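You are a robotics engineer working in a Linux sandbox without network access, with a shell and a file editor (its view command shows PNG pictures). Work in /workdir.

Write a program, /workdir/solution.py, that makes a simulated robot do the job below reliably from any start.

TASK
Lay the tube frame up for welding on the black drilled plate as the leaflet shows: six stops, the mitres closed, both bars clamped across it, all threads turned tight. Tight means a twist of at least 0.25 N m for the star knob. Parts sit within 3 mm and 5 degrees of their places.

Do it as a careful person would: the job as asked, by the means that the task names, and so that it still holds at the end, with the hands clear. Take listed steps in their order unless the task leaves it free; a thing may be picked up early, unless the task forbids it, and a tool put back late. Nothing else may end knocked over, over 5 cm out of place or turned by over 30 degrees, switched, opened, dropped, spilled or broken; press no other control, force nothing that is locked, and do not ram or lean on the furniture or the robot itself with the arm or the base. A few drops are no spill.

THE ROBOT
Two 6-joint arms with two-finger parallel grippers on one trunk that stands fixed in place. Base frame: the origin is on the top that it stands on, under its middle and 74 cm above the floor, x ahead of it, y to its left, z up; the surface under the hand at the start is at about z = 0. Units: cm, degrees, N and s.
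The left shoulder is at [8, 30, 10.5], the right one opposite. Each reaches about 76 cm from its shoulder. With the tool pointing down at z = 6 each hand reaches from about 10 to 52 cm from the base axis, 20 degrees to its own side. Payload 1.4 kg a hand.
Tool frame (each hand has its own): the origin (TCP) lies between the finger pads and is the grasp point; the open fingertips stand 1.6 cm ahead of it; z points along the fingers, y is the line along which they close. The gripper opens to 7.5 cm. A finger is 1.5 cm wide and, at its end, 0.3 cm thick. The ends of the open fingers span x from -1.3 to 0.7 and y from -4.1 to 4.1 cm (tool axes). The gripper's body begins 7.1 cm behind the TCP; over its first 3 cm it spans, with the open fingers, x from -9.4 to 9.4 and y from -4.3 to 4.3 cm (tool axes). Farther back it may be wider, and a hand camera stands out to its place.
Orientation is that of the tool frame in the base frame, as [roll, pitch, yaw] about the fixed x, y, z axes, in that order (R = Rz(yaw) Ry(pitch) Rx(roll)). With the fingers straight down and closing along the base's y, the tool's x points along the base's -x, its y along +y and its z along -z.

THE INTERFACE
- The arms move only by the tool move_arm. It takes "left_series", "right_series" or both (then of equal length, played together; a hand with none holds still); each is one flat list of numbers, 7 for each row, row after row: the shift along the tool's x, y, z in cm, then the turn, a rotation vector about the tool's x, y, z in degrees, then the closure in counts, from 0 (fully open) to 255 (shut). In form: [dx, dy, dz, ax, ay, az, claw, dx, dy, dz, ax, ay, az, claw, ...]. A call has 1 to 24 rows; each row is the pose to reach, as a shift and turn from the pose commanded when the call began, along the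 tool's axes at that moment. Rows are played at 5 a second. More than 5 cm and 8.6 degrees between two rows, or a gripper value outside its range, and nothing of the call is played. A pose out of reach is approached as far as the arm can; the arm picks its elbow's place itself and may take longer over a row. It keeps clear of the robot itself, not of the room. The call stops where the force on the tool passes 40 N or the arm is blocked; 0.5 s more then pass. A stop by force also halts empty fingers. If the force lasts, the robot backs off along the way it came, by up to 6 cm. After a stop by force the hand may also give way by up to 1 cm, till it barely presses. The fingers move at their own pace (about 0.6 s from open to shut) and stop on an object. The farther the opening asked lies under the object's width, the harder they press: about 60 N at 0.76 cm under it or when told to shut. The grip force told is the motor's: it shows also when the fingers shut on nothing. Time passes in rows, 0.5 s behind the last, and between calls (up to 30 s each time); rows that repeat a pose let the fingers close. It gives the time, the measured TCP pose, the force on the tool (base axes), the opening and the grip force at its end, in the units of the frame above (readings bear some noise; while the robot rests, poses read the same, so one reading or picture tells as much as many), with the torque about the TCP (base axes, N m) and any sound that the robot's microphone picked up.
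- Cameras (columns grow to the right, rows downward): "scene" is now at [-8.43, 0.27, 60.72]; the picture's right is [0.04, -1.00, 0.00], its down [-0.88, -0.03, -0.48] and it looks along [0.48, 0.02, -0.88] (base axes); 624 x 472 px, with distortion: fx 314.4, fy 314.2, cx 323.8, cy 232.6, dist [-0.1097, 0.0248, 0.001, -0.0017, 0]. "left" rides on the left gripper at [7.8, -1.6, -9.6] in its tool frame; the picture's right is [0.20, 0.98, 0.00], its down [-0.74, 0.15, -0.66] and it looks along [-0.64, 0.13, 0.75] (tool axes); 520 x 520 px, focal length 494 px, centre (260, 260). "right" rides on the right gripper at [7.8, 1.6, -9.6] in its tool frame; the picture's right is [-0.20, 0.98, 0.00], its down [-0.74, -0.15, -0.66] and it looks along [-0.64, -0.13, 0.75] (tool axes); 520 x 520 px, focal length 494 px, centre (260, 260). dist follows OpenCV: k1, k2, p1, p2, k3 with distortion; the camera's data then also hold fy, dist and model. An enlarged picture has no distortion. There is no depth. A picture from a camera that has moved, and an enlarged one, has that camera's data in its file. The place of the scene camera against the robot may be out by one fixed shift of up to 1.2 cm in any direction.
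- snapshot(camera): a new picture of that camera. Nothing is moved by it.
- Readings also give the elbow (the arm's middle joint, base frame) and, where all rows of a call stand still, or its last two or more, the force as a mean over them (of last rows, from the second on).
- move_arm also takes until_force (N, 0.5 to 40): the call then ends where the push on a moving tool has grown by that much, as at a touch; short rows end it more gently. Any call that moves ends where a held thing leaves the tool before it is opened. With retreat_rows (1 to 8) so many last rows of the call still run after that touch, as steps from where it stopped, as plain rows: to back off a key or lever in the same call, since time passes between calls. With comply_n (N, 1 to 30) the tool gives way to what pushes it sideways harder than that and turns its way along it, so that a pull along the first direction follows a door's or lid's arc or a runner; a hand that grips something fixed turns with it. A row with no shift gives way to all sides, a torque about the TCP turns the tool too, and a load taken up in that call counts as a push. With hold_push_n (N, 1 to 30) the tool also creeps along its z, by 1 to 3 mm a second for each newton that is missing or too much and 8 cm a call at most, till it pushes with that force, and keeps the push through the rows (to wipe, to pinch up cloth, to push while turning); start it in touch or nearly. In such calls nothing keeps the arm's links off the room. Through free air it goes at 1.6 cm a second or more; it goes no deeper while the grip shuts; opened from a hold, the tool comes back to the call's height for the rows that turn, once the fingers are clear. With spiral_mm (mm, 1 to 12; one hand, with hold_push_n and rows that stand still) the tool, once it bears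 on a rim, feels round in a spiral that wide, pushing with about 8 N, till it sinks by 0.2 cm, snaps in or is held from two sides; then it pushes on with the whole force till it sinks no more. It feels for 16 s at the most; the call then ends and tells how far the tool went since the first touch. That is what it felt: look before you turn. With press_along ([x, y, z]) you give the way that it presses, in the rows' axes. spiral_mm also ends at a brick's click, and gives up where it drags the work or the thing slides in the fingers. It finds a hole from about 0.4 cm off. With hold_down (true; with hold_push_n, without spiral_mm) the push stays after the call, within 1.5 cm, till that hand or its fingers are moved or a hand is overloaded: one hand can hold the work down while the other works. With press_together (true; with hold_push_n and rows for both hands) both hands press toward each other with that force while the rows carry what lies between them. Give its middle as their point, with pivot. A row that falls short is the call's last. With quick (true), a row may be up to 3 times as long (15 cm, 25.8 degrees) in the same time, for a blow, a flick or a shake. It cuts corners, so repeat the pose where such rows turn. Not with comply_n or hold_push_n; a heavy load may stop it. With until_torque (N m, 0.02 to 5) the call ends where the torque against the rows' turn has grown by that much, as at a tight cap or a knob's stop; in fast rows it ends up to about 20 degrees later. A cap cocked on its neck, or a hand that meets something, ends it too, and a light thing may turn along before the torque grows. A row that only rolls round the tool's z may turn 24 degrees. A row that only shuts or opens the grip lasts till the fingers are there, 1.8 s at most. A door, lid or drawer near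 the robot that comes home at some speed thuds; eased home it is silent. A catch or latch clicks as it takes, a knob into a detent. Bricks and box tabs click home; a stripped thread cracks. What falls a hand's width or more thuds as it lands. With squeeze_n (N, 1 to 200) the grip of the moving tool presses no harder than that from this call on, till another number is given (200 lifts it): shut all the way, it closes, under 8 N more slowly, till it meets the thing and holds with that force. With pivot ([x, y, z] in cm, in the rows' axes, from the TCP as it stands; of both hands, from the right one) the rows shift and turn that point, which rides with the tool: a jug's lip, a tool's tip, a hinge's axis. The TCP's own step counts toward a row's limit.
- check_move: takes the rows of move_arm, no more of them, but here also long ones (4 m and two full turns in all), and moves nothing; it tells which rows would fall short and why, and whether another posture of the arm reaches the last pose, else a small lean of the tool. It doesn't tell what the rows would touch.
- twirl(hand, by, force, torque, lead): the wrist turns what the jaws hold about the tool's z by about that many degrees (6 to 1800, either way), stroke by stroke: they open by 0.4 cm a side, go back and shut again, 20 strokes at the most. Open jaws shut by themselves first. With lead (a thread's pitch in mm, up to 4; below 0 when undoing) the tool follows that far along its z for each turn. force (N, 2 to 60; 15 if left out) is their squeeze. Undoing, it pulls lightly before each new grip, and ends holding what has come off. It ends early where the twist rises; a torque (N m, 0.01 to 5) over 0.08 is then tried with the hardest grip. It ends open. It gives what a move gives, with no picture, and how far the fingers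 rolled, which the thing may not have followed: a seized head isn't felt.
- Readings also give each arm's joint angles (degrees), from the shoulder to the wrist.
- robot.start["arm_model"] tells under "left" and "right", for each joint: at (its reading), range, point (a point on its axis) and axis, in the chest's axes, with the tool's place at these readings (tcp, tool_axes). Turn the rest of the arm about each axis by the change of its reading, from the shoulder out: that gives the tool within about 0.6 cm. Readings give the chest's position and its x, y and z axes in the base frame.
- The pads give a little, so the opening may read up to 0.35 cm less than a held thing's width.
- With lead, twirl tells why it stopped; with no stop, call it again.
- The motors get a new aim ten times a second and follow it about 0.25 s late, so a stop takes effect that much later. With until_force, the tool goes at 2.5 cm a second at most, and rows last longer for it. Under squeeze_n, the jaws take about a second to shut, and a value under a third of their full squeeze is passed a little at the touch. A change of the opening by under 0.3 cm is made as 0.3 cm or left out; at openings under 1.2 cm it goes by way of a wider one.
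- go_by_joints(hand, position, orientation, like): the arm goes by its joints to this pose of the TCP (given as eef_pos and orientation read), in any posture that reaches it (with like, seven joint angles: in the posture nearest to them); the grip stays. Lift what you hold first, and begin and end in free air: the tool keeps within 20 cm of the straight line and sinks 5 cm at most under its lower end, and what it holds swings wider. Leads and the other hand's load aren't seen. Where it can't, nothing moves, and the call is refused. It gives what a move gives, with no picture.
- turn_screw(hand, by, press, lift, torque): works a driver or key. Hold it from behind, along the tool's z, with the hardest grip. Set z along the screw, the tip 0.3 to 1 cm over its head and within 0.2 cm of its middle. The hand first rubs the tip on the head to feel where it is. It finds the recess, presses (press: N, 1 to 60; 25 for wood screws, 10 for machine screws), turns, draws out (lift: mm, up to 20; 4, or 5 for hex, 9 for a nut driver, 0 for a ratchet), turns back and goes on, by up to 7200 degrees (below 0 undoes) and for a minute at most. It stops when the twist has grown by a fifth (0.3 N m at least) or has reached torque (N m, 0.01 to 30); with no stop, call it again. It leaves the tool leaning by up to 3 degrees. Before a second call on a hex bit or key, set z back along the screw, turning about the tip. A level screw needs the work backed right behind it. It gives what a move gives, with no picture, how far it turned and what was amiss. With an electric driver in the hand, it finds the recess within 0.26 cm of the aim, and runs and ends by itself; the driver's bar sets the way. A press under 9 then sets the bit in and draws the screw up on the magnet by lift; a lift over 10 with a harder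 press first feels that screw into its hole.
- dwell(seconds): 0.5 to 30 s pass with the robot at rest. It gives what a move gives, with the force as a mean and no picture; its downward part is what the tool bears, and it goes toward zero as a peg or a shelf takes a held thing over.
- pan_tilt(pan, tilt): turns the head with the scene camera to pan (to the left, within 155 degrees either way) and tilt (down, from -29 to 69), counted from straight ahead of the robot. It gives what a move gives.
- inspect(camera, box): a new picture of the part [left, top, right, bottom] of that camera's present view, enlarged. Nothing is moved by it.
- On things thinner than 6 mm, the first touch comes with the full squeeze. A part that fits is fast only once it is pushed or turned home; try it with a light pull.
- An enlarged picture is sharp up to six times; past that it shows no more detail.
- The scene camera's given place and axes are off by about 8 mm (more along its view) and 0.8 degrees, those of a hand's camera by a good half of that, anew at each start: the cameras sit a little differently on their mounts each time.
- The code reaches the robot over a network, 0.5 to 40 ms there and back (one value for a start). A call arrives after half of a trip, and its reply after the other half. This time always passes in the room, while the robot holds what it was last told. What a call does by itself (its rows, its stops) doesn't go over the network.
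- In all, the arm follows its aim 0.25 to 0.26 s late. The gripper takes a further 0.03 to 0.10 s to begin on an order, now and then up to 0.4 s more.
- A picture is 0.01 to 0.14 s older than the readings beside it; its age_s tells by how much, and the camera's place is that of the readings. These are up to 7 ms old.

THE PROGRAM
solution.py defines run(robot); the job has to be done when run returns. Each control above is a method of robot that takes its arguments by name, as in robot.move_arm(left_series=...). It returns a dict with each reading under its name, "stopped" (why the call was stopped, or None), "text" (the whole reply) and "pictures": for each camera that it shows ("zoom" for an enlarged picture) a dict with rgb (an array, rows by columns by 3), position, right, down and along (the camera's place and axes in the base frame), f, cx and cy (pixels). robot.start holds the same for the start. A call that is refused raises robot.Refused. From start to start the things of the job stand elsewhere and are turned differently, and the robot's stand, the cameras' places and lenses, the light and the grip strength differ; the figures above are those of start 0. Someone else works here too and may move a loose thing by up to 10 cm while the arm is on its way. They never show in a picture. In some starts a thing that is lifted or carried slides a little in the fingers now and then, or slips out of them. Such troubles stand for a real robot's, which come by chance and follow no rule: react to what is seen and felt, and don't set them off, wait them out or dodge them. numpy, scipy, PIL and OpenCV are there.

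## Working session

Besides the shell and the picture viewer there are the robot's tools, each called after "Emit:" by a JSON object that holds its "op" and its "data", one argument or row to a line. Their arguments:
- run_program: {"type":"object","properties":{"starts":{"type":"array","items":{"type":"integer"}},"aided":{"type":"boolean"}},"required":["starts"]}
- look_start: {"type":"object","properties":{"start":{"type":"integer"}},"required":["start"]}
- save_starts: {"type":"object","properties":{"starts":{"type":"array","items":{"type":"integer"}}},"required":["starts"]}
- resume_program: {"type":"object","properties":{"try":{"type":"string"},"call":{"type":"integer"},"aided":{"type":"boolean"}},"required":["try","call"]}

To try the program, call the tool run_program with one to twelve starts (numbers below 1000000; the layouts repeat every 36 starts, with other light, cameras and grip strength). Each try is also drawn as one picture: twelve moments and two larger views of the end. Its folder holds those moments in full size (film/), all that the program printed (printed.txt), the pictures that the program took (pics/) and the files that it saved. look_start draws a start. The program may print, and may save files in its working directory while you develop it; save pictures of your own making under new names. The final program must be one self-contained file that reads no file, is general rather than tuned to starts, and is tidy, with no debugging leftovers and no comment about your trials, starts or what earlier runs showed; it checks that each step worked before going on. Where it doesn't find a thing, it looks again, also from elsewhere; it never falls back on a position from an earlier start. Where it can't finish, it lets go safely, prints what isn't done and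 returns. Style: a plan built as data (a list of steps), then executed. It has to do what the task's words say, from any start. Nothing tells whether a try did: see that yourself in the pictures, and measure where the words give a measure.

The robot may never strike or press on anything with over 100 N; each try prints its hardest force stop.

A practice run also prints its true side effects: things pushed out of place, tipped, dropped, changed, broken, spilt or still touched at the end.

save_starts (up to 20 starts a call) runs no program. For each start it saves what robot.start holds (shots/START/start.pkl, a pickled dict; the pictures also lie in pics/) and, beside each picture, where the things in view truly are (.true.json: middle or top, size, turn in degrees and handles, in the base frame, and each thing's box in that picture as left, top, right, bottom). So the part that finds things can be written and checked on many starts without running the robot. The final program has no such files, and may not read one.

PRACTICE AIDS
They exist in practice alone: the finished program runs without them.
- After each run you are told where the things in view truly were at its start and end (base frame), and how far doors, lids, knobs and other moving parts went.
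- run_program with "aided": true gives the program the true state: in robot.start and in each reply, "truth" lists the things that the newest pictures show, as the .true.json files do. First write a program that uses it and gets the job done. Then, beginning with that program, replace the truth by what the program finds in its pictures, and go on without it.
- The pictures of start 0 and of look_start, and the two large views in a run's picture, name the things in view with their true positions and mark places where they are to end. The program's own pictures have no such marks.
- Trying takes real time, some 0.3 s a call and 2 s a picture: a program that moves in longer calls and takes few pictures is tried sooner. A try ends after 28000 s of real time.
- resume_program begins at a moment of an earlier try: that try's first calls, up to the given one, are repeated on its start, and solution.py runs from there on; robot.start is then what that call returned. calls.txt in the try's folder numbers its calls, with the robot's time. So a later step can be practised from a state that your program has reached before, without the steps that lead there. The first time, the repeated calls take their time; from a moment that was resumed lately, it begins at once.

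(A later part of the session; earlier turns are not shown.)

```bash
cd /workdir/dev; cat parts/b_view.py parts/c_plate.py
```

```text
# ---------------------------------------------------------------- pictures


class View:
    """A picture; frame is its camera's pose in the frame worked in, screens are solids that may hide things."""

    def __init__(self, picture):
        self.rgb = np.asarray(picture["rgb"], np.uint8)
        self.height, self.width = self.rgb.shape[:2]
        self.focal = np.array([picture["f"], picture.get("fy", picture["f"])], float)
        self.centre = np.array([picture["cx"], picture["cy"]], float) - 0.5
        self.lens = np.array(picture.get("dist", np.zeros(5)), float)
        axes = np.array([picture["right"], picture["down"], picture["along"]], float).T
        self.told = pose(picture["position"], Rotation.from_matrix(axes).as_matrix())
        self.frame = self.told
        self.colour = cv2.GaussianBlur(self.rgb.astype(np.float32), (0, 0), 0.8)
        self.grey = self.colour.mean(2)
        self.shade = np.log(self.colour + 25)
        self.table = self.table_colour()
        self.screens = []

    def project(self, points, frame=None):
        frame = self.frame if frame is None else frame
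        local = (np.asarray(points, float) - frame[:3, 3]) @ frame[:3, :3]
        flat = local[..., :2] / np.maximum(local[..., 2:], 1e-3)
        if self.lens.any():
            k1, k2, p1, p2, _ = self.lens
            x, y = flat[..., 0], flat[..., 1]
            r2 = np.minimum(x * x + y * y, 2.5)
            scale = 1 + k1 * r2 + k2 * r2 * r2
            flat = np.stack([x * scale + 2 * p1 * x * y + p2 * (r2 + 2 * x * x),
                             y * scale + 2 * p2 * x * y + p1 * (r2 + 2 * y * y)], -1)
        return flat * self.focal + self.centre

    def rays(self, pixels):
        flat = (np.asarray(pixels, float) - self.centre) / self.focal
        if self.lens.any():
            flat = cv2.undistortPoints(flat.reshape(-1, 1, 2), np.eye(3), self.lens).reshape(flat.shape)
        return unit(np.concatenate([flat, np.ones_like(flat[..., :1])], -1) @ self.frame[:3, :3].T)

    def on_level(self, pixels, z):
        """Where the pixels' rays meet the height z."""
        rays, eye = self.rays(pixels), self.frame[:3, 3]
        return eye + rays * (z - eye[2]) / np.minimum(rays[..., 2:], -1e-3)

    def holds(self, pixels, border=2):
        return ((pixels >= border) & (pixels < (self.width - border, self.height - border))).all(-1)

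    def shows(self, points, border=3):
        ahead = (points - self.frame[:3, 3]) @ self.frame[:3, 2] > 2
        return ahead & self.holds(self.project(points), border) & ~screened(self.screens, points, self.frame[:3, 3], 0.15)

    def table_colour(self):
        colours = self.colour[::6, ::6].reshape(-1, 3) + 3
        red, green, blue = np.log(colours).T
        tan = (red - blue > 0.25) & (red - green < 0.3) & (red > 3.7)
        return np.median(colours[tan], 0) if tan.mean() > 0.03 else np.array([150.0, 130.0, 97.0])

    def scale_at(self, point):
        """Pixels to the centimetre."""
        return self.focal[0] / max((point - self.frame[:3, 3]) @ self.frame[:3, 2], 1.0)


def stitch(wide, tiles, zoom):
    """One large picture, along the wide picture's axes, from enlarged ones of the same camera."""
    focal, low = wide.focal[0] * zoom, np.array([-1.25, -0.85])
    size = tuple(int(2 * focal * -edge) for edge in low)
    canvas = np.full(size[::-1] + (3,), 255, np.uint8)
    lens = np.array([[focal, 0, -low[0] * focal], [0, focal, -low[1] * focal], [0, 0, 1]])
    for tile in tiles:
        own = np.array([[tile.focal[0], 0, tile.centre[0]], [0, tile.focal[1], tile.centre[1]], [0, 0, 1]])
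        warp = lens @ wide.told[:3, :3].T @ tile.told[:3, :3] @ np.linalg.inv(own)
        inside = cv2.warpPerspective(np.full(tile.rgb.shape[:2], 255, np.uint8), warp, size) == 255
        canvas[inside] = cv2.warpPerspective(tile.rgb, warp, size)[inside]
    right, down, along, position = wide.told[:3].T
    return View(dict(rgb=canvas, f=focal, cx=lens[0, 2] + 0.5, cy=lens[1, 2] + 0.5,
                     right=right, down=down, along=along, position=position))


def ramp(values, low, high):
    return np.clip((values - low) / (high - low), 0, 1)


def sample(image, pixels):
    pixels = np.clip(np.asarray(pixels, np.float32), -9999, 9999)
    shape = pixels.shape[:-1]
    rows = pixels.reshape(shape[0], -1, 2)
    values = cv2.remap(image, rows, None, cv2.INTER_LINEAR, borderMode=cv2.BORDER_REPLICATE)
    return values.reshape(shape + image.shape[2:])


def level_grid(low, high, z, density):
    xs, ys = (np.arange(low[k], high[k], 1 / density) for k in range(2))
    return np.stack(np.broadcast_arrays(xs[:, None], ys[None, :], float(z)), -1)


def disc(radius):
    span = np.arange(-math.ceil(radius), math.ceil(radius) + 1)
    return np.clip(radius + 0.5 - np.hypot(span[:, None], span[None, :]), 0, 1).astype(np.float32)


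def find_edges(image, pixels, normals, reach, rising=0, floor=1.0):
    """Offset along each normal of the best edge within reach, and whether there is one.

    rising: 1 where the picture must grow along the normal, -1 where it must fall, 0 for any change.
    """
    steps = np.arange(-reach - 1.0, reach + 1.01, 0.5)
    profile = sample(image, pixels[:, None] + normals[:, None] * steps[:, None])
    slope = (profile[:, 4:] - profile[:, :-4]) / 2
    if slope.ndim == 3:
        slope = np.linalg.norm(slope, axis=2) / math.sqrt(slope.shape[2])
    else:
        rising = np.broadcast_to(rising, len(pixels))[:, None]
        slope = np.where(rising == 0, np.abs(slope), slope * rising)
    steps = steps[2:-2]
    peak = (slope[:, 1:-1] >= slope[:, :-2]) & (slope[:, 1:-1] > slope[:, 2:])
    best = (peak * slope[:, 1:-1] * (1 - 0.5 * (steps[1:-1] / reach) ** 2)).argmax(1) + 1
    row = np.arange(len(pixels))
    before, top, after = slope[row, best - 1], slope[row, best], slope[row, best + 1]
    offset = steps[best] + 0.25 * np.clip((before - after) / np.minimum(before - 2 * top + after, -1e-6), -2, 2)
    return offset, peak[row, best - 1] & (top > floor)


def normals_of(pixels, ahead, inside):
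    """Unit normals of an outline at pixels, which runs on toward ahead; they point away from inside."""
    normals = unit(ahead - pixels)[:, ::-1] * (1, -1)
    return normals * np.sign(((pixels - inside) * normals).sum(1, keepdims=True) + 1e-9)


# ---------------------------------------------------------------- the plate
# Plate frame: origin on the table under the plate's middle, y along its long side.

PLATE_TOP = 4.5
PLATE_HALF = np.array([12.5, 17.5])
STUD_TOP = 9.5
PITCH = 5.0
HOLE_RADIUS = 0.8
STUDS = [(0.0, -5.0), (0.0, 5.0)]
HOLES = np.array([(PITCH * i, PITCH * j, PLATE_TOP) for i in range(-2, 3) for j in range(-3, 4)
                  if (PITCH * i, PITCH * j) not in STUDS])


def rough_plate(view):
    """Pose of the plate in the view's frame, from the grid of dark holes, and how well it shows."""
    density, low = 3.0, np.array([5.0, -75.0])
    pixels = view.project(level_grid(low, (65, 75), PLATE_TOP, density))
    shade = np.log(sample(view.grey, pixels) + 6)
    inner = cv2.filter2D(shade, -1, disc(0.5 * density) / disc(0.5 * density).sum())
    around = [np.roll(inner, np.round(step[:2]).astype(int), (0, 1)) for step in ring(1.6 * density, 0, 8)]
    holes = np.clip(np.sort(around, 0)[1] - inner, 0, 0.6) * view.holds(pixels)
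    holes = cv2.GaussianBlur(holes.astype(np.float32), (0, 0), 1.0)
    best = (0.0, None)
    for yaw in np.arange(-24, 24.1, 1.0):
        steps = np.round(apply(flat_pose(0, 0, 0, yaw), HOLES)[:, :2] * density).astype(int)
        votes = sum(np.roll(holes, -step, (0, 1)) for step in steps) / len(steps)
        cell = np.unravel_index(votes.argmax(), votes.shape)
        if votes[cell] > best[0]:
            best = (float(votes[cell]), flat_pose(*(low + np.array(cell) / density), 0, yaw))
    return best[1], best[0]


def dark_spots(view):
    """Middles of the round black spots that could be holes; the view's frame is the plate's."""
    size = int(min(view.scale_at(view.on_level(np.array([view.width / 2, view.height * 0.2]), PLATE_TOP)), 45) * 2.2) | 1
    smooth = cv2.GaussianBlur(view.grey, (0, 0), max(0.6, size / 60))
    ground = cv2.morphologyEx(smooth, cv2.MORPH_CLOSE, np.ones((size, size), np.uint8))
    spots = []
    for share in (0.3, 0.45, 0.6):
        mask = (smooth < share * np.minimum(ground, 110)).astype(np.uint8)
        for outline in cv2.findContours(mask, cv2.RETR_LIST, cv2.CHAIN_APPROX_NONE)[0]:
            outline = outline[:, 0].astype(float)
            if len(outline) < 10 or not view.holds(outline, 1).all():
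                continue
            flat = view.on_level(outline, PLATE_TOP)[:, :2].astype(np.float32)
            middle, sides, _ = cv2.fitEllipse(flat * 100)
            sides = np.array(sides) / 100
            fill = cv2.contourArea(flat) / (np.pi / 4 * sides.prod() + 1e-9)
            if 1.0 < sides.min() and sides.max() < 2.3 and sides.max() < 1.5 * sides.min() and abs(fill - 1) < 0.08:
                pixel = view.project(np.append(np.array(middle) / 100, PLATE_TOP))
                if all(norm(pixel - other) > 5 for other in spots):
                    spots.append(pixel)
    return np.array(spots).reshape(-1, 2)


def match_holes(view, anchor, spread, empty):
    """Camera pose that lays the hole grid on the dark spots; it turns about the anchor point."""
    spots = dark_spots(view)
    if len(spots) < 3:
        return None
    pivot, first = pose(anchor), view.frame

    def camera(step):
        return pivot @ nudge(step) @ inverse(pivot) @ first

    seen = view.on_level(spots, PLATE_TOP)
    ground = np.median(sample(view.colour, view.project((seen[:, None] + ring(1.5, 0, 6)).reshape(-1, 3))), 0)
    order = np.argsort(np.linalg.norm(seen - anchor, axis=1))
    starts = [np.zeros(3)]
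    for point in seen[order[:3]]:
        starts += [hole - point for hole in empty if norm(hole - point) < 1.5 + 3 * spread[0]]
    best = (0.0, None)
    for shift in starts:
        step = np.append(shift, (0, 0, 0))
        for count, gate in ((3, 1.6), (5, 1.4), (8, 1.0), (40, 0.7), (40, 0.3)):
            view.frame = camera(step)
            apart = np.linalg.norm(view.on_level(spots[order[:count]], PLATE_TOP)[:, None] - empty, axis=2)
            close = apart.min(1) < gate
            pixels, holes = spots[order[:count]][close], empty[apart.argmin(1)][close]
            if len(holes):
                step, _ = solve(lambda s: (view.project(holes, camera(s)) - pixels).ravel(), step, spread, 4 * gate, 4)
        expected = view.project(empty, camera(step))
        bright = view.holds(expected) & (sample(view.colour, expected)[:, 0] > 1.4 * ground[0])
        score = len(holes) - bright.sum() - 0.1 * ((step / spread) ** 2).sum()
        if len(holes) >= 3 and score > best[0]:
            best = (score, camera(step))
    view.frame = first
    return best[1]


def fit_holes(view, anchor, spread, empty=HOLES, rough=True):
    """Moves the view's camera so that the rims of the holes fit; gives the count of holes that bear it out."""
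    first, pivot = view.frame, pose(anchor)
    matched = match_holes(view, anchor, spread, empty) if rough else first
    if matched is None:
        return 0
    change = inverse(pivot) @ matched @ inverse(first) @ pivot
    step = np.append(change[:3, 3], turn_vector(change))

    def camera(s):
        return pivot @ nudge(s) @ inverse(pivot) @ first

    rim = ring(HOLE_RADIUS, 0, 20)
    points = (empty[:, None] + rim).reshape(-1, 3)
    ahead = (empty[:, None] + rim + 0.01 * np.cross(Z, rim)).reshape(-1, 3)
    middles = np.repeat(empty, len(rim), 0)
    facing = -unit(points - matched[:3, 3])[:, 2] > 0.3
    step = np.append(step, 0.0)
    for reach, scale in ((5, 1.5), (3, 0.6), (2, 0.4)):
        frame = camera(step[:6])
        pixels = view.project(points, frame)
        normals = normals_of(pixels, view.project(ahead, frame), view.project(middles, frame))
        offset, found = find_edges(view.grey, pixels, normals, reach, 1, 2.0)
        dark, light = (sample(view.grey, pixels + normals * (offset[:, None] + d)) for d in (-2.5, 2.5))
        found &= view.holds(pixels, reach + 3) & facing & (dark < 0.6 * light)
        found &= np.repeat(found.reshape(len(empty), -1).mean(1) > 0.45, len(rim))
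        if found.sum() < 30:
            return 0
        target, normal, used = (pixels + normals * offset[:, None])[found], normals[found], points[found]

        def residual(s):
            return ((view.project(used, camera(s[:6])) - target) * normal).sum(1) + s[6]

        step, view.certainty = solve(residual, step, np.append(spread, 0.5), scale)
    good = np.zeros(len(points), bool)
    good[found] = np.abs(residual(step)) < 0.9
    view.frame, view.misfit = camera(step[:6]), float(np.median(np.abs(residual(step))))
    view.bias = step[6]
    return int((good.reshape(len(empty), -1).mean(1) > 0.5).sum())
```

```bash
cd /workdir/dev; cat parts/d_shapes.py parts/e_find.py
```

```text
# ---------------------------------------------------------------- the parts
# A part's frame has its origin under its middle; tubes and bars run along x, a tube's long side faces -y.


class Kind:
    """A shape made of outlines stacked along z, with the colour that gives it away."""

    def __init__(self, name, outlines, tiers, mass, likeness, coloured, marked=()):
        self.name, self.mass, self.likeness = name, mass, likeness
        outlines = np.array(outlines, float)
        self.size = np.ptp(outlines, axis=(0, 1))
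        self.middle = Z * self.size[2] / 2
        self.oblong = self.size[0] > 1.3 * self.size[1]
        self.tiers = [solid(outlines[first:last + 1]) for first, last in tiers]
        following = np.roll(outlines, -1, 1)
        faces = unit(np.cross(following[:-1] - outlines[:-1], outlines[1:] - outlines[:-1]))
        faces = np.concatenate([[0 * faces[0] - Z], faces, [0 * faces[0] + Z]])
        edges, paint = [], []
        for level, corner in np.ndindex(outlines.shape[:2]):
            start = outlines[level, corner]
            lines = [(following[level, corner], faces[level, corner], faces[level + 1, corner], level in marked)]
            if level + 1 < len(outlines):
                lines.append((outlines[level + 1, corner], faces[level + 1, corner - 1], faces[level + 1, corner], False))
            for end, one, other, always in lines:
                count = int(np.clip(round(norm(end - start) / 0.3), 1, 32))
                edges += [[*start + (end - start) * (k + 0.5) / count, *unit(end - start), *one, *other, always]
                          for k in range(count)]
            if level + 1 in coloured:
                other = outlines[level + 1, corner] if level + 1 < len(outlines) else start * (0.95, 0, 1)
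                along = following[level, corner] - start
                count = max(1, round(norm(along) / 0.8))
                paint += [[*(start + other) / 2 + along * (k + 0.5) / count, *faces[level + 1, corner]] for k in range(count)]
        self.edges, self.paint = np.array(edges), np.array(paint)
        self.skin = self.edges[np.unique((self.edges[:, :3] / 0.8).round(), axis=0, return_index=True)[1], :3]

    def outline(self, eye):
        """Points and directions of the edges that show from the eye, in the part's frame."""
        sight = unit(eye - self.edges[:, :3])
        one, other = ((sight * self.edges[:, k:k + 3]).sum(1) for k in (6, 9))
        shown = (one * other < 0) | (self.edges[:, 12] > 0) & (np.maximum(one, other) > 0.05)
        edges = self.edges[shown & (np.abs((sight * self.edges[:, 3:6]).sum(1)) < 0.97)]
        edges = edges[~screened(self.tiers, edges[:, :3], eye, -0.08)]
        return edges[:, :3], edges[:, 3:6]

    def painted(self, eye):
        """Points of the telling colour that face the eye."""
        return self.paint[(unit(eye - self.paint[:, :3]) * self.paint[:, 3:]).sum(1) > 0.15, :3]


def tints(colours, table):
    """Logarithms of red over green, green over blue and brightness, each against the table's."""
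    red, green, blue = np.moveaxis(np.log((colours + 4) / (table + 4)), -1, 0)
    return red - green, green - blue, (red + green + blue) / 3


def red_likeness(colours, table):
    warm, yellow, _ = tints(colours, table)
    return ramp(warm, 0.15, 0.55) * ramp(yellow - 0.4 * warm, 0.1, -0.1)


def orange_likeness(colours, table):
    warm, yellow, _ = tints(colours, table)
    return ramp(warm, 0.1, 0.25) * ramp(yellow - 0.1 * warm, -0.2, -0.05)


def black_likeness(colours, table):
    warm, yellow, light = tints(colours, table)
    return ramp(light, -0.4, -0.9) * ramp(np.abs(warm + yellow + 0.3), 0.7, 0.45)


def steel_likeness(colours, table):
    warm, yellow, light = tints(colours, table)
    return ramp(warm + yellow, -0.05, -0.15) * ramp(warm + yellow, -0.6, -0.45) * ramp(light, -0.75, -0.5)


def blue_likeness(colours, table):
    warm, yellow, _ = tints(colours, table)
    return ramp(warm + yellow, -0.55, -0.75)


def tube_outlines(length):
    half = length / 2
    return [[(-half, -1.25, z), (half, -1.25, z), (half - 2.5, 1.25, z), (2.5 - half, 1.25, z)] for z in (0, 2.5)]


def box_outlines(length, width, height):
    return [[(x * length / 2, y * width / 2, z) for x, y in ((-1, -1), (1, -1), (1, 1), (-1, 1))] for z in (0, height)]


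def knob_outlines():
    lobes = np.cos(7 * np.arange(56) * 2 * np.pi / 56)[:, None]
    return [ring(radius, z, 56) * (1 + depth * lobes * (1, 1, 0))
            for radius, depth, z in ((1.05, 0, 0), (1.05, 0, 1.5), (1.84, 0.085, 1.55), (1.84, 0.085, 2.75), (1.6, 0.085, 3))]


PIN_SHANK = 2.2
PIN_PROFILE = ((0.66, 0), (0.78, 0.12), (0.78, 2.18), (1.2, 2.2), (1.2, 4.2), (1.2, 4.8), (1.2, 5.15), (0.95, 5.4))
PIN = Kind("stop pin", [ring(radius, z, 28) for radius, z in PIN_PROFILE], ((0, 2), (3, 7)), 0.14,
           red_likeness, coloured=(5,), marked=(4, 5, 7))
LONG_TUBE = Kind("long tube", tube_outlines(27.4), ((0, 1),), 0.37, steel_likeness, (2,), (1,))
SHORT_TUBE = Kind("short tube", tube_outlines(17.4), ((0, 1),), 0.22, steel_likeness, (2,), (1,))
BAR = Kind("clamp bar", box_outlines(16.8, 2.6, 1.4), ((0, 1),), 0.2, orange_likeness, (2,), (1,))
BLOCK = Kind("blue block", box_outlines(15, 9.4, 2.7), ((0, 1),), 0, blue_likeness, (2,), (1,))
KNOB = Kind("star knob", knob_outlines(), ((0, 1), (2, 4)), 0.03, black_likeness, coloured=(5,))
BAR_HOLE = ring(0.55, 1.4, 24)
BAR.edges = np.vstack([BAR.edges, np.hstack([BAR_HOLE, unit(np.cross(Z, BAR_HOLE)), np.tile([*Z, *Z, 1], (24, 1))])])
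KIT = {PIN: 6, LONG_TUBE: 2, SHORT_TUBE: 2, BAR: 2, KNOB: 2}


@dataclass(eq=False)
class Part:
    kind: Kind
    frame: np.ndarray
    support: float = 0.0
    colour: float = 0.0
    seen: float = 0.0
    ends: float = 1.0

    @property
    def middle(self):
        return apply(self.frame, self.kind.middle)

    @property
    def solids(self):
        return [moved(tier, self.frame) for tier in self.kind.tiers]

    @property
    def tilt(self):
        return angle_between(self.frame[:3, 2], Z)

    @property
    def merit(self):
        return self.support * min(1.0, self.colour + 0.2) * self.seen ** 0.2 * (0.5 + 0.5 * self.ends)


def visible_edges(part, view):
    """Edge points that the view should show (in the part's frame), their pixels and normals, and their share of all."""
    points, directions = part.kind.outline(apply(inverse(part.frame), view.frame[:3, 3]))
    shown = view.shows(apply(part.frame, points))
    pixels, ahead = (view.project(apply(part.frame, points[shown] + step * directions[shown])) for step in (0, 0.01))
    return points[shown], pixels, unit(ahead - pixels)[:, ::-1] * (1, -1), shown.mean()


def visible_paint(part, view):
    points = apply(part.frame, part.kind.painted(apply(inverse(part.frame), view.frame[:3, 3])))
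    return view.project(points[view.shows(points)])


def judge(part, views):
    """Notes how much of the part is in view, and how well its edges, its ends and its colour bear it out."""
    hits, places, colours, shares = [], [], [], []
    for view in views:
        points, pixels, normals, share = visible_edges(part, view)
        shares.append(share)
        if len(pixels) > 8:
            scale = view.scale_at(part.middle)
            offset, found = find_edges(view.shade, pixels, normals, 2.0 + scale / 20, 0, 0.012)
            hits += list(found & (np.abs(offset) < 0.6 + scale / 30))
            places += list(np.where(np.abs(points[:, 1]) < 1.2, points[:, 0], 0))
            paint = visible_paint(part, view)
            colours += list(part.kind.likeness(sample(view.colour, paint), view.table)) if len(paint) else []
    part.support, part.colour, part.seen = np.mean(hits or 0), np.mean(colours or 0), max(shares)
    if part.kind.oblong:
        ends = [np.array(hits)[sign * np.array(places) > 3] for sign in (-1, 1)]
        part.ends = np.mean([end.mean() if len(end) > 3 else 0.5 for end in ends])
    return part


def slide_part(part, view, window, normal=Z):
    """The part shifted, by up to window and square to normal, to where its edges and colour show best."""
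    _, pixels, normals, _ = visible_edges(part, view)
    paint = visible_paint(part, view)
    if len(pixels) < 10:
        return part
    scale = view.scale_at(part.middle)
    stride = max(1.0, scale / 12)
    steps = np.arange(-math.ceil(window * scale / stride), math.ceil(window * scale / stride) + 1) * stride
    shifts = np.stack(np.meshgrid(steps, steps), -1).reshape(-1, 2)
    keep = np.linspace(0, len(pixels) - 1, min(len(pixels), 70)).astype(int)
    spots, across = pixels[keep, None] + shifts, normals[keep, None] * stride * 0.8
    change = np.abs(sample(view.shade, spots + across) - sample(view.shade, spots - across)).max(2)
    score = (change / (change + 0.1)).mean(0) - 0.03 * (shifts ** 2).sum(1) / steps[-1] ** 2
    if len(paint):
        score += 0.4 * part.kind.likeness(sample(view.colour, paint[::len(paint) // 16 + 1, None] + shifts), view.table).mean(0)
    top = apply(part.frame, Z * part.kind.size[2] * 0.8)
    eye, ray = view.frame[:3, 3], view.rays(view.project(top) + shifts[score.argmax()])
    return Part(part.kind, shifted(part.frame, eye + ray * ((top - eye) @ normal) / (ray @ normal) - top))


def fit_part(part, views, spread, pivot=None, reaches=(0.3, 0.15, 0.08)):
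    """The part moved so that its edges fit; spread tells how far it may shift and turn in the pivot's axes."""
    pivot = pose(part.frame[:3, 3]) if pivot is None else pivot
    step = np.zeros(6)
    for reach in reaches:
        trial, found = Part(part.kind, nudge_about(pivot, step) @ part.frame), []
        for view in views:
            points, pixels, normals, _ = visible_edges(trial, view)
            if len(points) > 8:
                offset, good = find_edges(view.shade, pixels, normals, max(2.0, reach * view.scale_at(trial.middle)), 0, 0.01)
                found.append((view, points[good], (pixels + normals * offset[:, None])[good], normals[good]))
        if not found:
            break

        def residual(value):
            frame = nudge_about(pivot, value) @ part.frame
            return np.concatenate([((view.project(apply(frame, points)) - target) * normals).sum(1)
                                   for view, points, target, normals in found])

        step, _ = solve(residual, step, spread, 0.3 + 4 * reach, 3)
    return judge(Part(part.kind, nudge_about(pivot, step) @ part.frame), views)


# ---------------------------------------------------------------- finding things

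ZONE_LOW, ZONE_HIGH = np.array([-42.0, -63.0]), np.array([40.0, 63.0])
LEAFLET_HALF = 21.1
LEAFLET_RISE = np.array([13.6, 0.0, 26.4])


def peaks_of(score, floor, apart, most):
    """Cells of the highest scores over floor, some way apart."""
    top = (score > floor) & (score >= cv2.dilate(score, np.ones((2 * apart + 1,) * 2, np.uint8)))
    cells = np.argwhere(top)
    return cells[np.argsort(-score[top])[:most]]


def on_plate(points, margin=0.0):
    return (np.abs(np.asarray(points)[..., :2]) < PLATE_HALF + margin).all(-1)


def flat_guesses(kind, view, level):
    """Poses where a patch of the kind's size and colour lies at that level."""
    density = 2.5
    low, high = (ZONE_LOW, ZONE_HIGH) if level == 0 else (-PLATE_HALF - 8, PLATE_HALF + 8)
    grid = level_grid(low, high, level + kind.size[2], density)
    shown = view.shows(grid.reshape(-1, 3)).reshape(grid.shape[:2])
    colour = kind.likeness(sample(view.colour, view.project(grid)), view.table) * shown
    layers = np.dstack([colour, shown]).astype(np.float32)
    along, across = kind.size[0] / 2 - 0.4, kind.size[1] / 2 - 0.3
    cells = level_grid((-along - across - 2,) * 2, (along + across + 2,) * 2, 0, density)
    cells -= cells[len(cells) // 2, len(cells) // 2]
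    best, turned = np.zeros(shown.shape, np.float32), np.zeros(shown.shape)
    for yaw in np.arange(0, 180, 3.0) if kind.oblong else [0.0]:
        local = np.abs(cells @ turn(Z * yaw))
        outside = np.maximum(local[..., 0] - along, local[..., 1] - across)
        inner, outer = (cv2.filter2D(layers, -1, (zone / zone.sum()).astype(np.float32))
                        for zone in (outside < 0, (outside > 0.7) & (outside < 1.6)))
        score = inner[..., 0] / np.maximum(inner[..., 1], 0.6) - 0.7 * (outer[..., 0] + 0.1) / (outer[..., 1] + 0.1)
        turned[score > best] = yaw
        best = np.maximum(best, score)
    spins = (0, 17, 34) if kind is KNOB else (0, 180) if kind in (LONG_TUBE, SHORT_TUBE) else (0,)
    return [flat_pose(*grid[tuple(cell)][:2], level, turned[tuple(cell)] + spin)
            for cell in peaks_of(best, 0.2, 3, 12) if on_plate(grid[tuple(cell)]) == (level > 0) for spin in spins]


def red_spots(view):
    """Pixels of the red patches that could be a pin's ring."""
    red = cv2.GaussianBlur(red_likeness(view.colour, view.table).astype(np.float32), (0, 0), 1.0)
    _, _, stats, middles = cv2.connectedComponentsWithStats(cv2.dilate((red > 0.25).astype(np.uint8), np.ones((3, 3))))
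    middles, areas = middles[1:], stats[1:, cv2.CC_STAT_AREA]
    points = view.on_level(middles, 4.5)
    scales = np.array([view.scale_at(point) for point in points])
    inside = ((points[:, :2] > ZONE_LOW) & (points[:, :2] < ZONE_HIGH)).all(1)
    return middles[inside & (areas > 0.12 * scales ** 2) & (areas < 7 * scales ** 2) & view.shows(points)]


def pin_at(pixel, view, views):
    """The pin, standing, leaning or lying, that best explains a red patch."""
    levels = [0.0] + [PLATE_TOP, PLATE_TOP - PIN_SHANK] * bool(on_plate(view.on_level(pixel, PLATE_TOP + 2), 2))

    def attempt(level, tilt, toward):
        rotation = turn(Z * toward) @ turn(Y * tilt)
        foot = level + (1.2 if tilt == 90 else 0.7 * math.sin(math.radians(tilt)))
        band = view.on_level(pixel, foot + 4.5 * rotation[2, 2])
        part = slide_part(Part(PIN, pose(band - 4.5 * rotation[:, 2], rotation)), view, 1.5)
        swing = (0.1, 0.1, 0.1) if tilt == 0 else (0.1, 0.1, 12) if tilt == 90 else (12, 12, 0.1)
        return fit_part(part, views, (0.5, 0.5, 0.05, *swing), pose(part.middle) if tilt == 90 else None)

    best = max((attempt(level, 0, 0) for level in levels), key=lambda part: part.merit)
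    if best.support < 0.75:
        others = [attempt(level, tilt, toward) for level in levels[:2] for tilt, count in ((20, 8), (45, 8), (90, 18))
                  for toward in np.arange(count) * 360 / count]
        best = max([best] + others, key=lambda part: part.merit - 0.07 * (part.tilt > 3))
    return best


def overlap(first, second):
    """Whether two parts would take up the same room."""
    core = apply(first.frame, first.kind.middle + np.outer(np.linspace(-0.3, 0.3, 7), first.kind.size * (1, 0, 0)))
    return distance_to(second.solids, core).min() < 0.3


def find_parts(views, kinds, known=()):
    """Parts of these kinds that the views show besides the known ones, the surest first."""
    found = []
    for view in views:
        for kind in kinds:
            if kind is PIN:
                taken = [view.project(apply(part.frame, 4.5 * Z)) for part in [*known, *found] if part.kind is PIN]
                found += [pin_at(pixel, view, views) for pixel in red_spots(view)
                          if all(norm(pixel - other) > 1.5 * view.scale_at(view.on_level(pixel, 4.5)) for other in taken)]
                continue
            for frame in flat_guesses(kind, view, 0.0) + flat_guesses(kind, view, PLATE_TOP):
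                if not any(overlap(Part(kind, frame), part) for part in known):
                    part = Part(kind, frame)
                    for window, reaches in ((1.6, (0.45, 0.3)), (2.4 * kind.oblong, (0.3, 0.15, 0.08))):
                        part = slide_part(part, view, window) if window else part
                        part = fit_part(part, views, (0.5, 0.5, 0.03, 0.1, 0.1, 12), reaches=reaches)
                    found.append(part)
    kept = []
    for part in sorted(found, key=lambda part: -part.merit):
        if part.merit > 0.42 and not any(overlap(part, other) or overlap(other, part) for other in [*known, *kept]):
            kept.append(part)
    return kept


def find_leaflet(view):
    """Solid of the leaflet's stand, from where its lower corners part from the table."""
    rise = unit(LEAFLET_RISE)
    border = [(Y * y, -rise) for y in np.linspace(-20, 20, 15)]
    border += [(Y * sign * LEAFLET_HALF + rise * up, Y * sign) for sign in (-1, 1) for up in np.linspace(0.7, 9, 8)]
    inner, outer = (np.array([point + way * step for point, way in border]) for step in (-0.4, 0.4))
    places = level_grid((12, -16), (28, 16), 0, 2.5).reshape(-1, 1, 3)
    best = (-1.0, None)
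    for yaw in np.arange(-24, 24.1, 1.5):
        paper, beside = (steel_likeness(sample(view.colour, view.project(places + points @ turn(Z * -yaw))), view.table)
                         for points in (inner, outer))
        score = (paper * (1 - beside)).mean(1)
        if score.max() > best[0]:
            best = (score.max(), flat_pose(*places[score.argmax(), 0], yaw))
    stand = slab((-0.3, 19.5), (-LEAFLET_HALF - 0.3, LEAFLET_HALF + 0.3), (0, 27), (LEAFLET_RISE[0] - 0.3, 19.5))
    return moved(solid(stand), best[1])


def plate_solids():
    return [solid(slab((-12.5, 12.5), (-17.5, 17.5), (0, PLATE_TOP))), solid(slab((-1.6, 1.6), (-20, 20), (0, 1.0))),
            *(moved(post(0.5, PLATE_TOP, STUD_TOP), pose((*stud, 0))) for stud in STUDS)]


def stand_solids(base):
    """The plates under the arms, and the head's foot and mast."""
    pieces = [slab((-4, 4), (-10, 10), (0, 0.5)) + arm_foot(side) for side in SIDES]
    pieces += [[ring(5.5, 0, 12), ring(4.2, 9, 12)], [ring(2.8, 8, 12), ring(2.8, 55, 12) - 14 * X]]
    return [moved(solid(corners), base) for corners in pieces]


def base_from(view):
    """The robot's base frame in the plate's, from a scene view whose camera has been fitted."""
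    yaw = heading((view.frame @ inverse(view.told))[:, 0])
    return flat_pose(*(view.frame[:3, 3] - turn(Z * yaw) @ view.told[:3, 3])[:2], 0, yaw)
```

```bash
cd /workdir/dev; cat parts/f_arm.py parts/g_room.py
```

```text
# ---------------------------------------------------------------- an arm
# The readings come from the motors. Where the tool truly is follows from them by a model with these errors: the
# foot's pose (6), the joints' zeros (6), the camera's seat (6), the joints' give under load (6) and their play (6).

ERROR_SPREAD = np.array([1.2, 1.2, 1, 0.7, 0.7, 1, 0.01, 0.7, 0.9, 2, 2, 2.5, 0.3, 0.3, 0.6, 0.35, 0.35, 0.35,
                         0.01, 0.03, 0.06, 0.1, 0.15, 0.01, 0.04, 0.02, 0.02, 0.02, 0.03, 0.03])
GIVE = np.array([0, 0.06, 0.18, 0.3, 0.5, 0])
PLAY = np.array([0.13, 0.03, 0.02, 0.02, 0.05, 0.05])
FRICTION = np.array([0.17, 0.65, 0.5, 0.42, 0.35, 0.33])
SOFTNESS = np.array([0.72, 0.72, 0.72, 5.7, 5.7, 5.7])
NO_LOAD = np.zeros(6)
RUN_UP = 1.2
CAMERA_AXES = np.array([(0.2025, 0.979, 0), (-0.738, 0.153, -0.657), (-0.6435, 0.133, 0.754)]).T
LINK_SKINS = [skin_of(corners, 2.5) for corners in LINK_SLABS]
LINK_SKINS[1] = LINK_SKINS[1][LINK_SKINS[1][:, 2] > 12]


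class Setback(Exception):
    """A step has not worked out this time."""


def camera_seat(side):
    mirror = np.array([1, SIDES[side], 1])
    axes = CAMERA_AXES * mirror[:, None] * (SIDES[side], 1, 1)
    return pose((7.8, -1.6, -9.6) * mirror, Rotation.from_matrix(axes).as_matrix())


@lru_cache(None)
def hand_skin(opening, spacing):
    slabs = hand_slabs(opening)
    return np.vstack([skin_of(corners, spacing if k < 2 else 2.0) for k, corners in enumerate(slabs)])


def carried(frames, points):
    """The points as each of the frames carries them."""
    return points @ np.swapaxes(frames[..., :3, :3], -1, -2) + frames[..., None, :3, 3]


class Arm:
    """Moves one arm by poses in the plate's frame; held is the part in its fingers, placed in the tool frame."""

    def __init__(self, robot, side, base):
        self.robot, self.side, self.base = robot, side, base
        self.errors, self.certainty = np.zeros(len(ERROR_SPREAD)), np.diag(ERROR_SPREAD ** -2.0)
        self.sightings = []
        self.way, self.trim, self.push = np.zeros(6), np.zeros(6), np.zeros(3)
        self.held, self.claw, self.aim = None, 0, None
        self.note(robot.start)

    def note(self, reply):
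        """Takes the joint angles that agree best with a reply's rounded angles and its pose."""
        self.reply, sign = reply, SIDES[self.side]
        self.opening = reply[self.side + "_opening"]
        pan, shoulder, _, elbow, wrist, swing, roll = reply[self.side + "_joint angles"]
        told = np.array([-sign * pan, shoulder, elbow, wrist, sign * (swing - 90), sign * roll])
        rotation = Rotation.from_euler("xyz", reply[self.side + "_orientation"], degrees=True).as_matrix()
        back = inverse(pose(reply[self.side + "_eef_pos"], rotation))
        misses = step_of(back @ forward(self.side, told + np.eye(7, 6, -1) * 0.01)) / np.repeat([0.012, 0.045], 3)
        slope = (misses[1:] - misses[0]).T / 0.01
        self.q = told - np.linalg.solve(slope.T @ slope + np.eye(6) / 0.035 ** 2, slope.T @ misses[0])
        return reply

    @property
    def load(self):
        """The held part's middle, and its weight together with what the room pushes back."""
        centre, mass = (self.held.middle, self.held.kind.mass) if self.held else (0 * Z, 0.0)
        return np.append(centre, mass * GRAVITY - self.push @ self.base[:3, :3])

    @property
    def posture(self):
        """The readings without the play that the joints have taken up."""
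        return self.q - (PLAY + self.errors[24:]) * self.way

    def foot(self, errors):
        return self.base @ nudge_about(pose(arm_foot(self.side)), errors)

    def bend(self, q, way, load, errors):
        """What the joints truly stand beyond their readings."""
        return errors[6:12] + (GIVE + errors[18:24]) * joint_loads(self.side, q, load) - (PLAY + errors[24:]) * way

    def true_links(self, q):
        return [self.foot(self.errors) @ frame
                for frame in links(self.side, q + self.bend(q, self.way, self.load, self.errors))]

    def camera_at(self, q, way, load, errors):
        tool = self.foot(errors) @ forward(self.side, q + self.bend(q, way, load, errors))
        return tool @ camera_seat(self.side) @ nudge(errors[12:18])

    @property
    def tool(self):
        return self.true_links(self.q)[-1]

    @property
    def camera(self):
        return self.camera_at(self.q, self.way, self.load, self.errors)

    def joints_at(self, tools):
        """The postures at which the tool stands in these poses."""
        true = joints_for(self.side, inverse(self.foot(self.errors)) @ tools)
        return true - self.bend(true - self.errors[6:12], 0, self.load, self.errors)

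    def joints_near(self, tools):
        """The same, but where the reach ends the tool leans about its TCP as far as needed."""
        postures = self.joints_at(tools)
        axes = np.cross(unit((tools[:, :3, 3] - apply(self.base, arm_foot(self.side))) * (1, 1, 0)), Z)
        for lean in (2, -2, 4, -4, 7, -7, 10, -10, 14, -14):
            short = np.flatnonzero(joint_room(postures) < 0.5)
            if len(short):
                leaned = tools[short]
                leaned[:, :3, :3] = Rotation.from_rotvec(axes[short] * math.radians(lean)).as_matrix() @ leaned[:, :3, :3]
                leaned = self.joints_at(leaned)
                better = joint_room(leaned) >= 0.5
                postures[short[better]] = leaned[better]
        return postures

    def solids(self):
        frames = self.true_links(self.q)
        pieces = [(frames[-1], corners) for corners in hand_slabs(self.opening)] + list(zip(frames, LINK_SLABS))
        return [moved(solid(corners), frame) for frame, corners in pieces]

    def look(self, screens):
        view = View(self.robot.snapshot(camera=self.side)["pictures"][self.side])
        view.frame = self.camera
        view.screens = screens + self.solids()[:2]
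        return view

    def learn(self, view, anchor):
        """Fits the errors anew, with one more view whose camera has been found from the plate's holes."""
        doubt = inverse(view.certainty)[:6, :6] + np.diag(np.repeat([0.03, 0.07], 3) ** 2)
        self.sightings.append((self.q, self.way, self.load, pose(anchor), view.frame, np.linalg.cholesky(inverse(doubt)).T))
        q, way, load, pivot, frame, weight = (np.array(column) for column in zip(*self.sightings))
        back, ahead = inverse(pivot), inverse(frame) @ pivot

        def residual(errors):
            return np.einsum("nij,nj->ni", weight, step_of(back @ self.camera_at(q, way, load, errors) @ ahead)).ravel()

        for scale in (30, 5, 1) if len(q) < 12 else (1,):
            self.errors, self.certainty = solve(residual, self.errors, ERROR_SPREAD * scale ** 0.5, scale, 4)
        self.misfits = np.linalg.norm(residual(self.errors).reshape(-1, 6), axis=1)

    # ------------------------------------------------------------ moving

    def rejoin(self):
        """Makes the commanded pose known, which a call that ended by itself leaves open."""
        aim = forward(self.side, self.q)
        angles = Rotation.from_matrix(aim[:3, :3]).as_euler("xyz", degrees=True)
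        self.note(self.robot.go_by_joints(hand=self.side, position=aim[:3, 3].tolist(), orientation=angles.tolist()))
        self.aim = aim

    def send(self, steps, **options):
        """Plays rows that are counted from the commanded pose; gives why they were cut short, if they were."""
        rows = np.column_stack([np.reshape(steps, (-1, 6)), np.full(len(steps), self.claw)])
        before = self.q
        reply = self.note(self.robot.move_arm(**{self.side + "_series": rows.ravel().tolist()}, **options))
        stopped = reply["stopped"] or "out of reach" in reply["text"] and "out of reach"
        if stopped:
            self.aim = None
            self.way = np.where(np.abs(self.q - before) > 0.1, np.sign(self.q - before), self.way)
        elif self.aim is not None:
            self.aim = self.aim @ nudge(rows[-1])
        return stopped

    def play(self, orders, **options):
        """Commands these joint angles in turn; says whether it came to their end, which only until_torque may prevent."""
        if self.aim is None:
            self.rejoin()
        orders = np.clip(orders, JOINT_LOW - 1.5, JOINT_HIGH + 1.5)
        jump = np.max(np.array(gap(self.aim, forward(self.side, orders[0]))) / (4.0, 7.5))
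        if jump > 1:
            orders = np.vstack([np.linspace(joints_for(self.side, self.aim), orders[0], int(jump) + 3)[1:-1], orders])
        for first in range(0, len(orders), 24):
            stopped = self.send(step_of(inverse(self.aim) @ forward(self.side, orders[first:first + 24])), **options)
            if stopped and "until_torque" not in options:
                raise Setback(f"the {self.side} arm was stopped: {stopped}")
            if stopped:
                return False
        return True

    def follow(self, path, **options):
        """Takes the joints along a path of postures, each led by its friction, its play and its sag under the load."""
        path, ways, last = np.array(path), [], self.posture
        for q in path:
            moving = np.abs(q - last) > 0.1
            self.way, last = np.where(moving, np.sign(q - last), self.way), np.where(moving, q, last)
            ways.append(self.way)
        sag = SOFTNESS * torques_of(links(self.side, path), 6, self.load[:3], self.load[3:])
        return self.play(path + self.trim - sag + (FRICTION + PLAY + self.errors[24:]) * ways, **options)

    def swing(self, goal):
        """Goes straight by the joints."""
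        self.trim = np.zeros(6)
        fine = forward(self.side, np.linspace(self.q, goal, 41))
        steps = step_of(inverse(fine[:-1]) @ fine[1:]) / np.repeat([3.2, 6.5], 3)
        count = math.ceil(40 * np.linalg.norm(steps.reshape(-1, 3), axis=1).max())
        self.follow(np.linspace(self.posture, goal, max(count, 1) + 1)[1:])

    def line(self, poses, stride):
        """Postures along straight lines from the first of the poses through the others."""
        tools = []
        for start, goal in zip(poses, poses[1:]):
            distance, angle = gap(start, goal)
            count = max(1, math.ceil(distance / stride), math.ceil(angle / 5))
            tools += [between(start, goal, (k + 1) / count) for k in range(count)]
        path = self.joints_near(np.array(tools))
        if joint_room(path).min() < -1:
            raise Setback(f"a pose is out of the {self.side} arm's reach")
        return path

    def slide(self, goal, stride=1.0):
        self.follow(self.line([self.tool, goal], stride))

    def stroke(self, mark, up=Z, onward=(), stride=0.4):
        """Comes down through the pose mark, and on through others, with every joint under way so that none sticks."""
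        start = shifted(mark, RUN_UP * up)
        before, run_up = self.line([self.tool, start], 1.5), self.line([start, mark], 0.3)
        way = np.where(np.abs(run_up[-1] - run_up[-2]) > 0.03, np.sign(run_up[-1] - run_up[-2]), 1)
        aside = -way * np.maximum(0, 0.9 - way * (run_up[-1] - before[-1]))
        self.follow([*before + aside * np.linspace(0, 1, len(before) + 1)[1:, None], before[-1] + aside,
                     *run_up + aside * np.linspace(1, 0, len(run_up) + 1)[1:, None],
                     *(self.line([mark, *onward], stride) if onward else [])])

    def take_up(self, goal):
        """Notes by how much the joints have missed a pose in free air, for the next moves at this place."""
        self.trim += np.clip(0.7 * (self.joints_at(goal) - self.posture), -0.8, 0.8)

    def relax(self):
        """Tells the joints to be where they are, so that the hand presses on nothing."""
        self.push = np.zeros(3)
        self.play([self.q] * 2)

    def set_fingers(self, opening, rows=4, **options):
        self.claw = round(255 * (1 - opening / FULL_OPENING))
        self.send(np.zeros((rows, 6)), **options)

    # ------------------------------------------------------------ finding a way

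    def clearances(self, path, solids):
        """For each posture, its distance from each of the solids and from the arm's own foot and upper arm."""
        frames = self.true_links(path)
        skin = hand_skin(round(self.opening, 1), 1.2)
        if self.held:
            skin = np.vstack([skin, apply(self.held.frame, self.held.kind.skin)])
        hand = carried(frames[-1], skin)
        points = np.concatenate([hand] + [carried(frames[k], LINK_SKINS[k]) for k in (1, 2, 3)], 1)
        own = [distance_to([solid(LINK_SLABS[k])], (hand - frames[k][:, None, :3, 3]) @ frames[k][:, :3, :3]) for k in (0, 1)]
        return np.stack([distance_to([planes], points).min(1) for planes in solids] + [far.min(1) for far in own], 1)

    def find_way(self, goal, solids, margin):
        """Postures that lead to the goal; near either end the margin narrows to the room there is."""
        ends = np.array([self.q, goal])
        room, tools = self.clearances(ends, solids), forward(self.side, ends)

        def free(path):
            steps = step_of(inverse(tools)[:, None] @ forward(self.side, path))
            away = np.linalg.norm(steps[..., :3], axis=2) + 0.1 * np.linalg.norm(steps[..., 3:], axis=2)
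            needed = np.minimum(margin, (room[:, None] - 0.3 + 0.12 * away[..., None]).min(0))
            return (self.clearances(path, solids) > needed).all(1)

        def passable(first, second):
            count = 3 + int(np.abs((second - first) * JOINT_WEIGHTS).sum() / 3)
            path = np.linspace(first, second, count)[1:-1]
            return free(path[::4]).all() and free(path).all()

        if passable(*ends):
            return [goal]
        dice = np.random.default_rng(0)
        for count in (60, 400):
            nodes = np.vstack([ends + (0, -rise, -rise * fold, 0, 0, 0) for rise in (8, 18, 32) for fold in (-0.7, 0, 0.7)]
                              + [(pan, *posture, 0, roll) for pan in ends[:, 0] for roll in ends[:, 5] for posture in TUCKS]
                              + [ends[0] + dice.random((count, 6)) * (goal - self.q) + dice.normal(0, 1, (count, 6)) * SCATTER])
            nodes = nodes[joint_room(nodes) > 0]
            nodes = np.vstack([ends, nodes[free(nodes)]])
            lengths = np.linalg.norm((nodes[:, None] - nodes) * JOINT_WEIGHTS, axis=2) + 6
            lengths[0, 1] = lengths[1, 0] = np.inf
            checked = set()
            for _ in range(2 * count):
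                total, before = dijkstra(lengths, indices=1, return_predecessors=True)
                if np.isinf(total[0]):
                    break
                route = [0]
                while route[-1] != 1:
                    route.append(before[route[-1]])
                for a, b in zip(route, route[1:]):
                    if (a, b) not in checked and not passable(nodes[a], nodes[b]):
                        lengths[a, b] = lengths[b, a] = np.inf
                        break
                    checked.add((a, b))
                else:
                    return nodes[route[1:]]
        raise Setback(f"no free way for the {self.side} arm")


JOINT_WEIGHTS = np.array([1, 1, 0.8, 0.5, 0.5, 0.3])
SCATTER = np.array([15, 22, 22, 22, 15, 25])
TUCKS = [(-20, 105, 60), (-40, 110, 70), (-10, 75, 70), (10, 55, 70), (-30, 70, 80), (-45, 130, 80)]


# ---------------------------------------------------------------- the bench

PARKED = np.array([146.0, 40.0, 30.0, 60.0, 0.0, 0.0])
TABLE = np.array([[0, 0, 1.0, 0]])
CLUTTER = np.array([[0, 0, 1.0, -5.5]])
WALL = np.array([[-1.0, 0, 0, 42]])
WIDE_DOUBT = np.array([2.0, 2.0, 1.5, 3.0, 3.0, 3.0])
FINE_DOUBT = np.array([0.3, 0.3, 0.3, 0.5, 0.5, 0.5])


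class Head:
    """The scene camera; fix takes its told poses into the plate's frame."""

    def __init__(self, robot):
        self.robot = robot
        self.wide = View(robot.start["pictures"]["scene"])
        self.fix = inverse(rough_plate(self.wide)[0])

    def enlarged(self, box):
        view = View(self.robot.inspect(camera="scene", box=[int(edge) for edge in box])["pictures"]["zoom"])
        view.frame = self.fix @ view.told
        return view

    def zoom(self, point, reach):
        """An enlarged picture of what lies within reach of a point."""
        self.wide.frame = self.fix @ self.wide.told
        size = np.array([self.wide.width, self.wide.height])
        half = size / 2 * np.clip(2.2 * reach * self.wide.scale_at(point) / self.wide.height, 1 / 6, 1)
        middle = np.clip(self.wide.project(point), half, size - half)
        return self.enlarged([*middle - half, *middle + half])

    def panorama(self):
        width, height = self.wide.width, self.wide.height
        tiles = [self.enlarged([left, top, left + width // 3, top + height // 3])
                 for top in np.linspace(0.06, 0.66, 3) * height for left in np.linspace(0, width * 2 // 3, 4)]
        view = stitch(self.wide, tiles, 3)
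        view.frame = self.fix @ view.told
        return view

    def register(self, view, doubt):
        if fit_holes(view, PLATE_TOP * Z, doubt) < 8:
            return False
        self.fix = view.frame @ inverse(view.told)
        return True


class Bench:
    """What is known of the work place, all in the plate's frame."""

    def __init__(self, robot):
        self.robot = robot
        self.head = Head(robot)
        self.loose, self.placed, self.failures = [], {}, []
        view = self.head.panorama()
        if not self.head.register(view, WIDE_DOUBT):
            raise Setback("the drilled plate is not to be seen")
        self.base = base_from(view)
        self.arms = {side: Arm(robot, side, self.base) for side in SIDES}
        self.fixtures = plate_solids() + stand_solids(self.base) + [find_leaflet(view)]
        self.take_stock(view)

    def parts(self):
        return self.loose + list(self.placed.values())

    def solids(self, without=()):
        return self.fixtures + [planes for part in self.parts() if part not in without for planes in part.solids]

    def arm_solids(self, without=None):
        return [planes for arm in self.arms.values() if arm is not without for planes in arm.solids()]

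    def empty_holes(self):
        return HOLES[distance_to([planes for part in self.parts() for planes in part.solids], HOLES + 0.3 * Z) > 0.7]

    def take_stock(self, view):
        """Brings the list of loose parts up to date with a wide view."""
        placed = list(self.placed.values())
        view.screens = self.fixtures + self.arm_solids()
        hidden = [part for part in self.loose if judge(Part(part.kind, part.frame), [view]).seen < 0.5]
        wanted = {kind: count - sum(part.kind is kind for part in placed) for kind, count in (KIT | {BLOCK: 1}).items()}
        found = find_parts([view], [kind for kind in wanted if wanted[kind] > 0], placed)
        self.loose = []
        for part in sorted(found + hidden, key=lambda part: -part.merit):
            if (wanted[part.kind] > 0 and distance_to(view.screens, part.middle) > 0
                    and not any(overlap(part, other) or overlap(other, part) for other in self.loose)):
                wanted[part.kind] -= 1
                self.loose.append(part)
        return not any(count > 0 for count in wanted.values())

    def travel(self, arm, goal, without=()):
        """Takes an arm to a posture, round all that is known and well over what may lie unseen."""
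        solids = self.solids(without) + self.arm_solids(arm) + [TABLE, CLUTTER, WALL]
        for posture in arm.find_way(goal, solids, 2.0 if len(arm.sightings) > 3 else 4.5):
            arm.swing(posture)

    def park(self, arm):
        goal = PARKED * (SIDES[arm.side], 1, 1, 1, 1, 1)
        if np.abs(arm.q - goal).max() > 4:
            self.travel(arm, goal)

    def use(self, arm):
        for other in self.arms.values():
            if other is not arm:
                self.park(other)

    def sight_plate(self, arm, doubt=FINE_DOUBT, without=()):
        """A picture from the hand whose camera is found from the holes; it also tells of the arm's errors."""
        view = arm.look(self.solids(without))
        anchor = view.on_level(np.array([view.width * 0.5, view.height * 0.6]), PLATE_TOP)
        anchor[:2] = np.clip(anchor[:2], -PLATE_HALF, PLATE_HALF)
        expected = view.frame
        view.holes = fit_holes(view, anchor, doubt, self.empty_holes(), doubt is WIDE_DOUBT)
        if view.holes >= (4 if doubt is WIDE_DOUBT else 2):
            arm.learn(view, anchor)
        else:
            view.frame = expected
        return view

    def calibrate(self, arm):
        """Looks at the plate from the postures that tell most about the arm's errors."""
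        self.use(arm)
        dice = np.random.default_rng(1)
        shares = dice.uniform(-1, 1, (6000, 6))
        aims = np.column_stack([shares[:, :2] * (7, 12), np.full(len(shares), PLATE_TOP)])
        tools = hinge(2, heading(aims - apply(self.base, arm_foot(arm.side))) + 105 * shares[:, 2]) \
            @ hinge(1, -12 - 30 * shares[:, 3]) @ hinge(0, 25 * shares[:, 4]) @ pose(rotation=FINGERS_DOWN)
        sight = tools[:, :3, :3] @ (-0.5, 0, 0.87)
        tools[:, :3, 3] = aims - sight * (27 + 7 * shares[:, 5:]) - tools[:, :3, :3] @ (7.8, 0, -9.6)
        postures = arm.joints_at(tools)
        postures = postures[(joint_room(postures) > 3) & (sight[:, 2] < -0.45)][:400]
        postures = postures[arm.clearances(postures, self.solids() + [CLUTTER]).min(1) > 4.5]
        cameras = arm.camera_at(postures, 0, NO_LOAD, arm.errors)
        slopes = np.stack([step_of(inverse(cameras) @ arm.camera_at(postures, 0, NO_LOAD, arm.errors + 1e-3 * axis))
                           for axis in np.eye(len(arm.errors))], 2) / 1e-3 / np.repeat([0.04, 0.1], 3)[:, None]
        gains, unused = np.swapaxes(slopes, 1, 2) @ slopes, np.ones(len(postures), bool)
        for _ in range(min(16, len(postures))):
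            choice = np.where(unused, np.linalg.slogdet(arm.certainty + gains)[1], -np.inf).argmax()
            unused[choice] = False
            self.travel(arm, postures[choice])
            self.sight_plate(arm, WIDE_DOUBT)
            if len(arm.sightings) >= 9 and np.sort(arm.misfits)[7] < 8:
                return
        raise Setback(f"the {arm.side} hand's camera does not find the plate")
```

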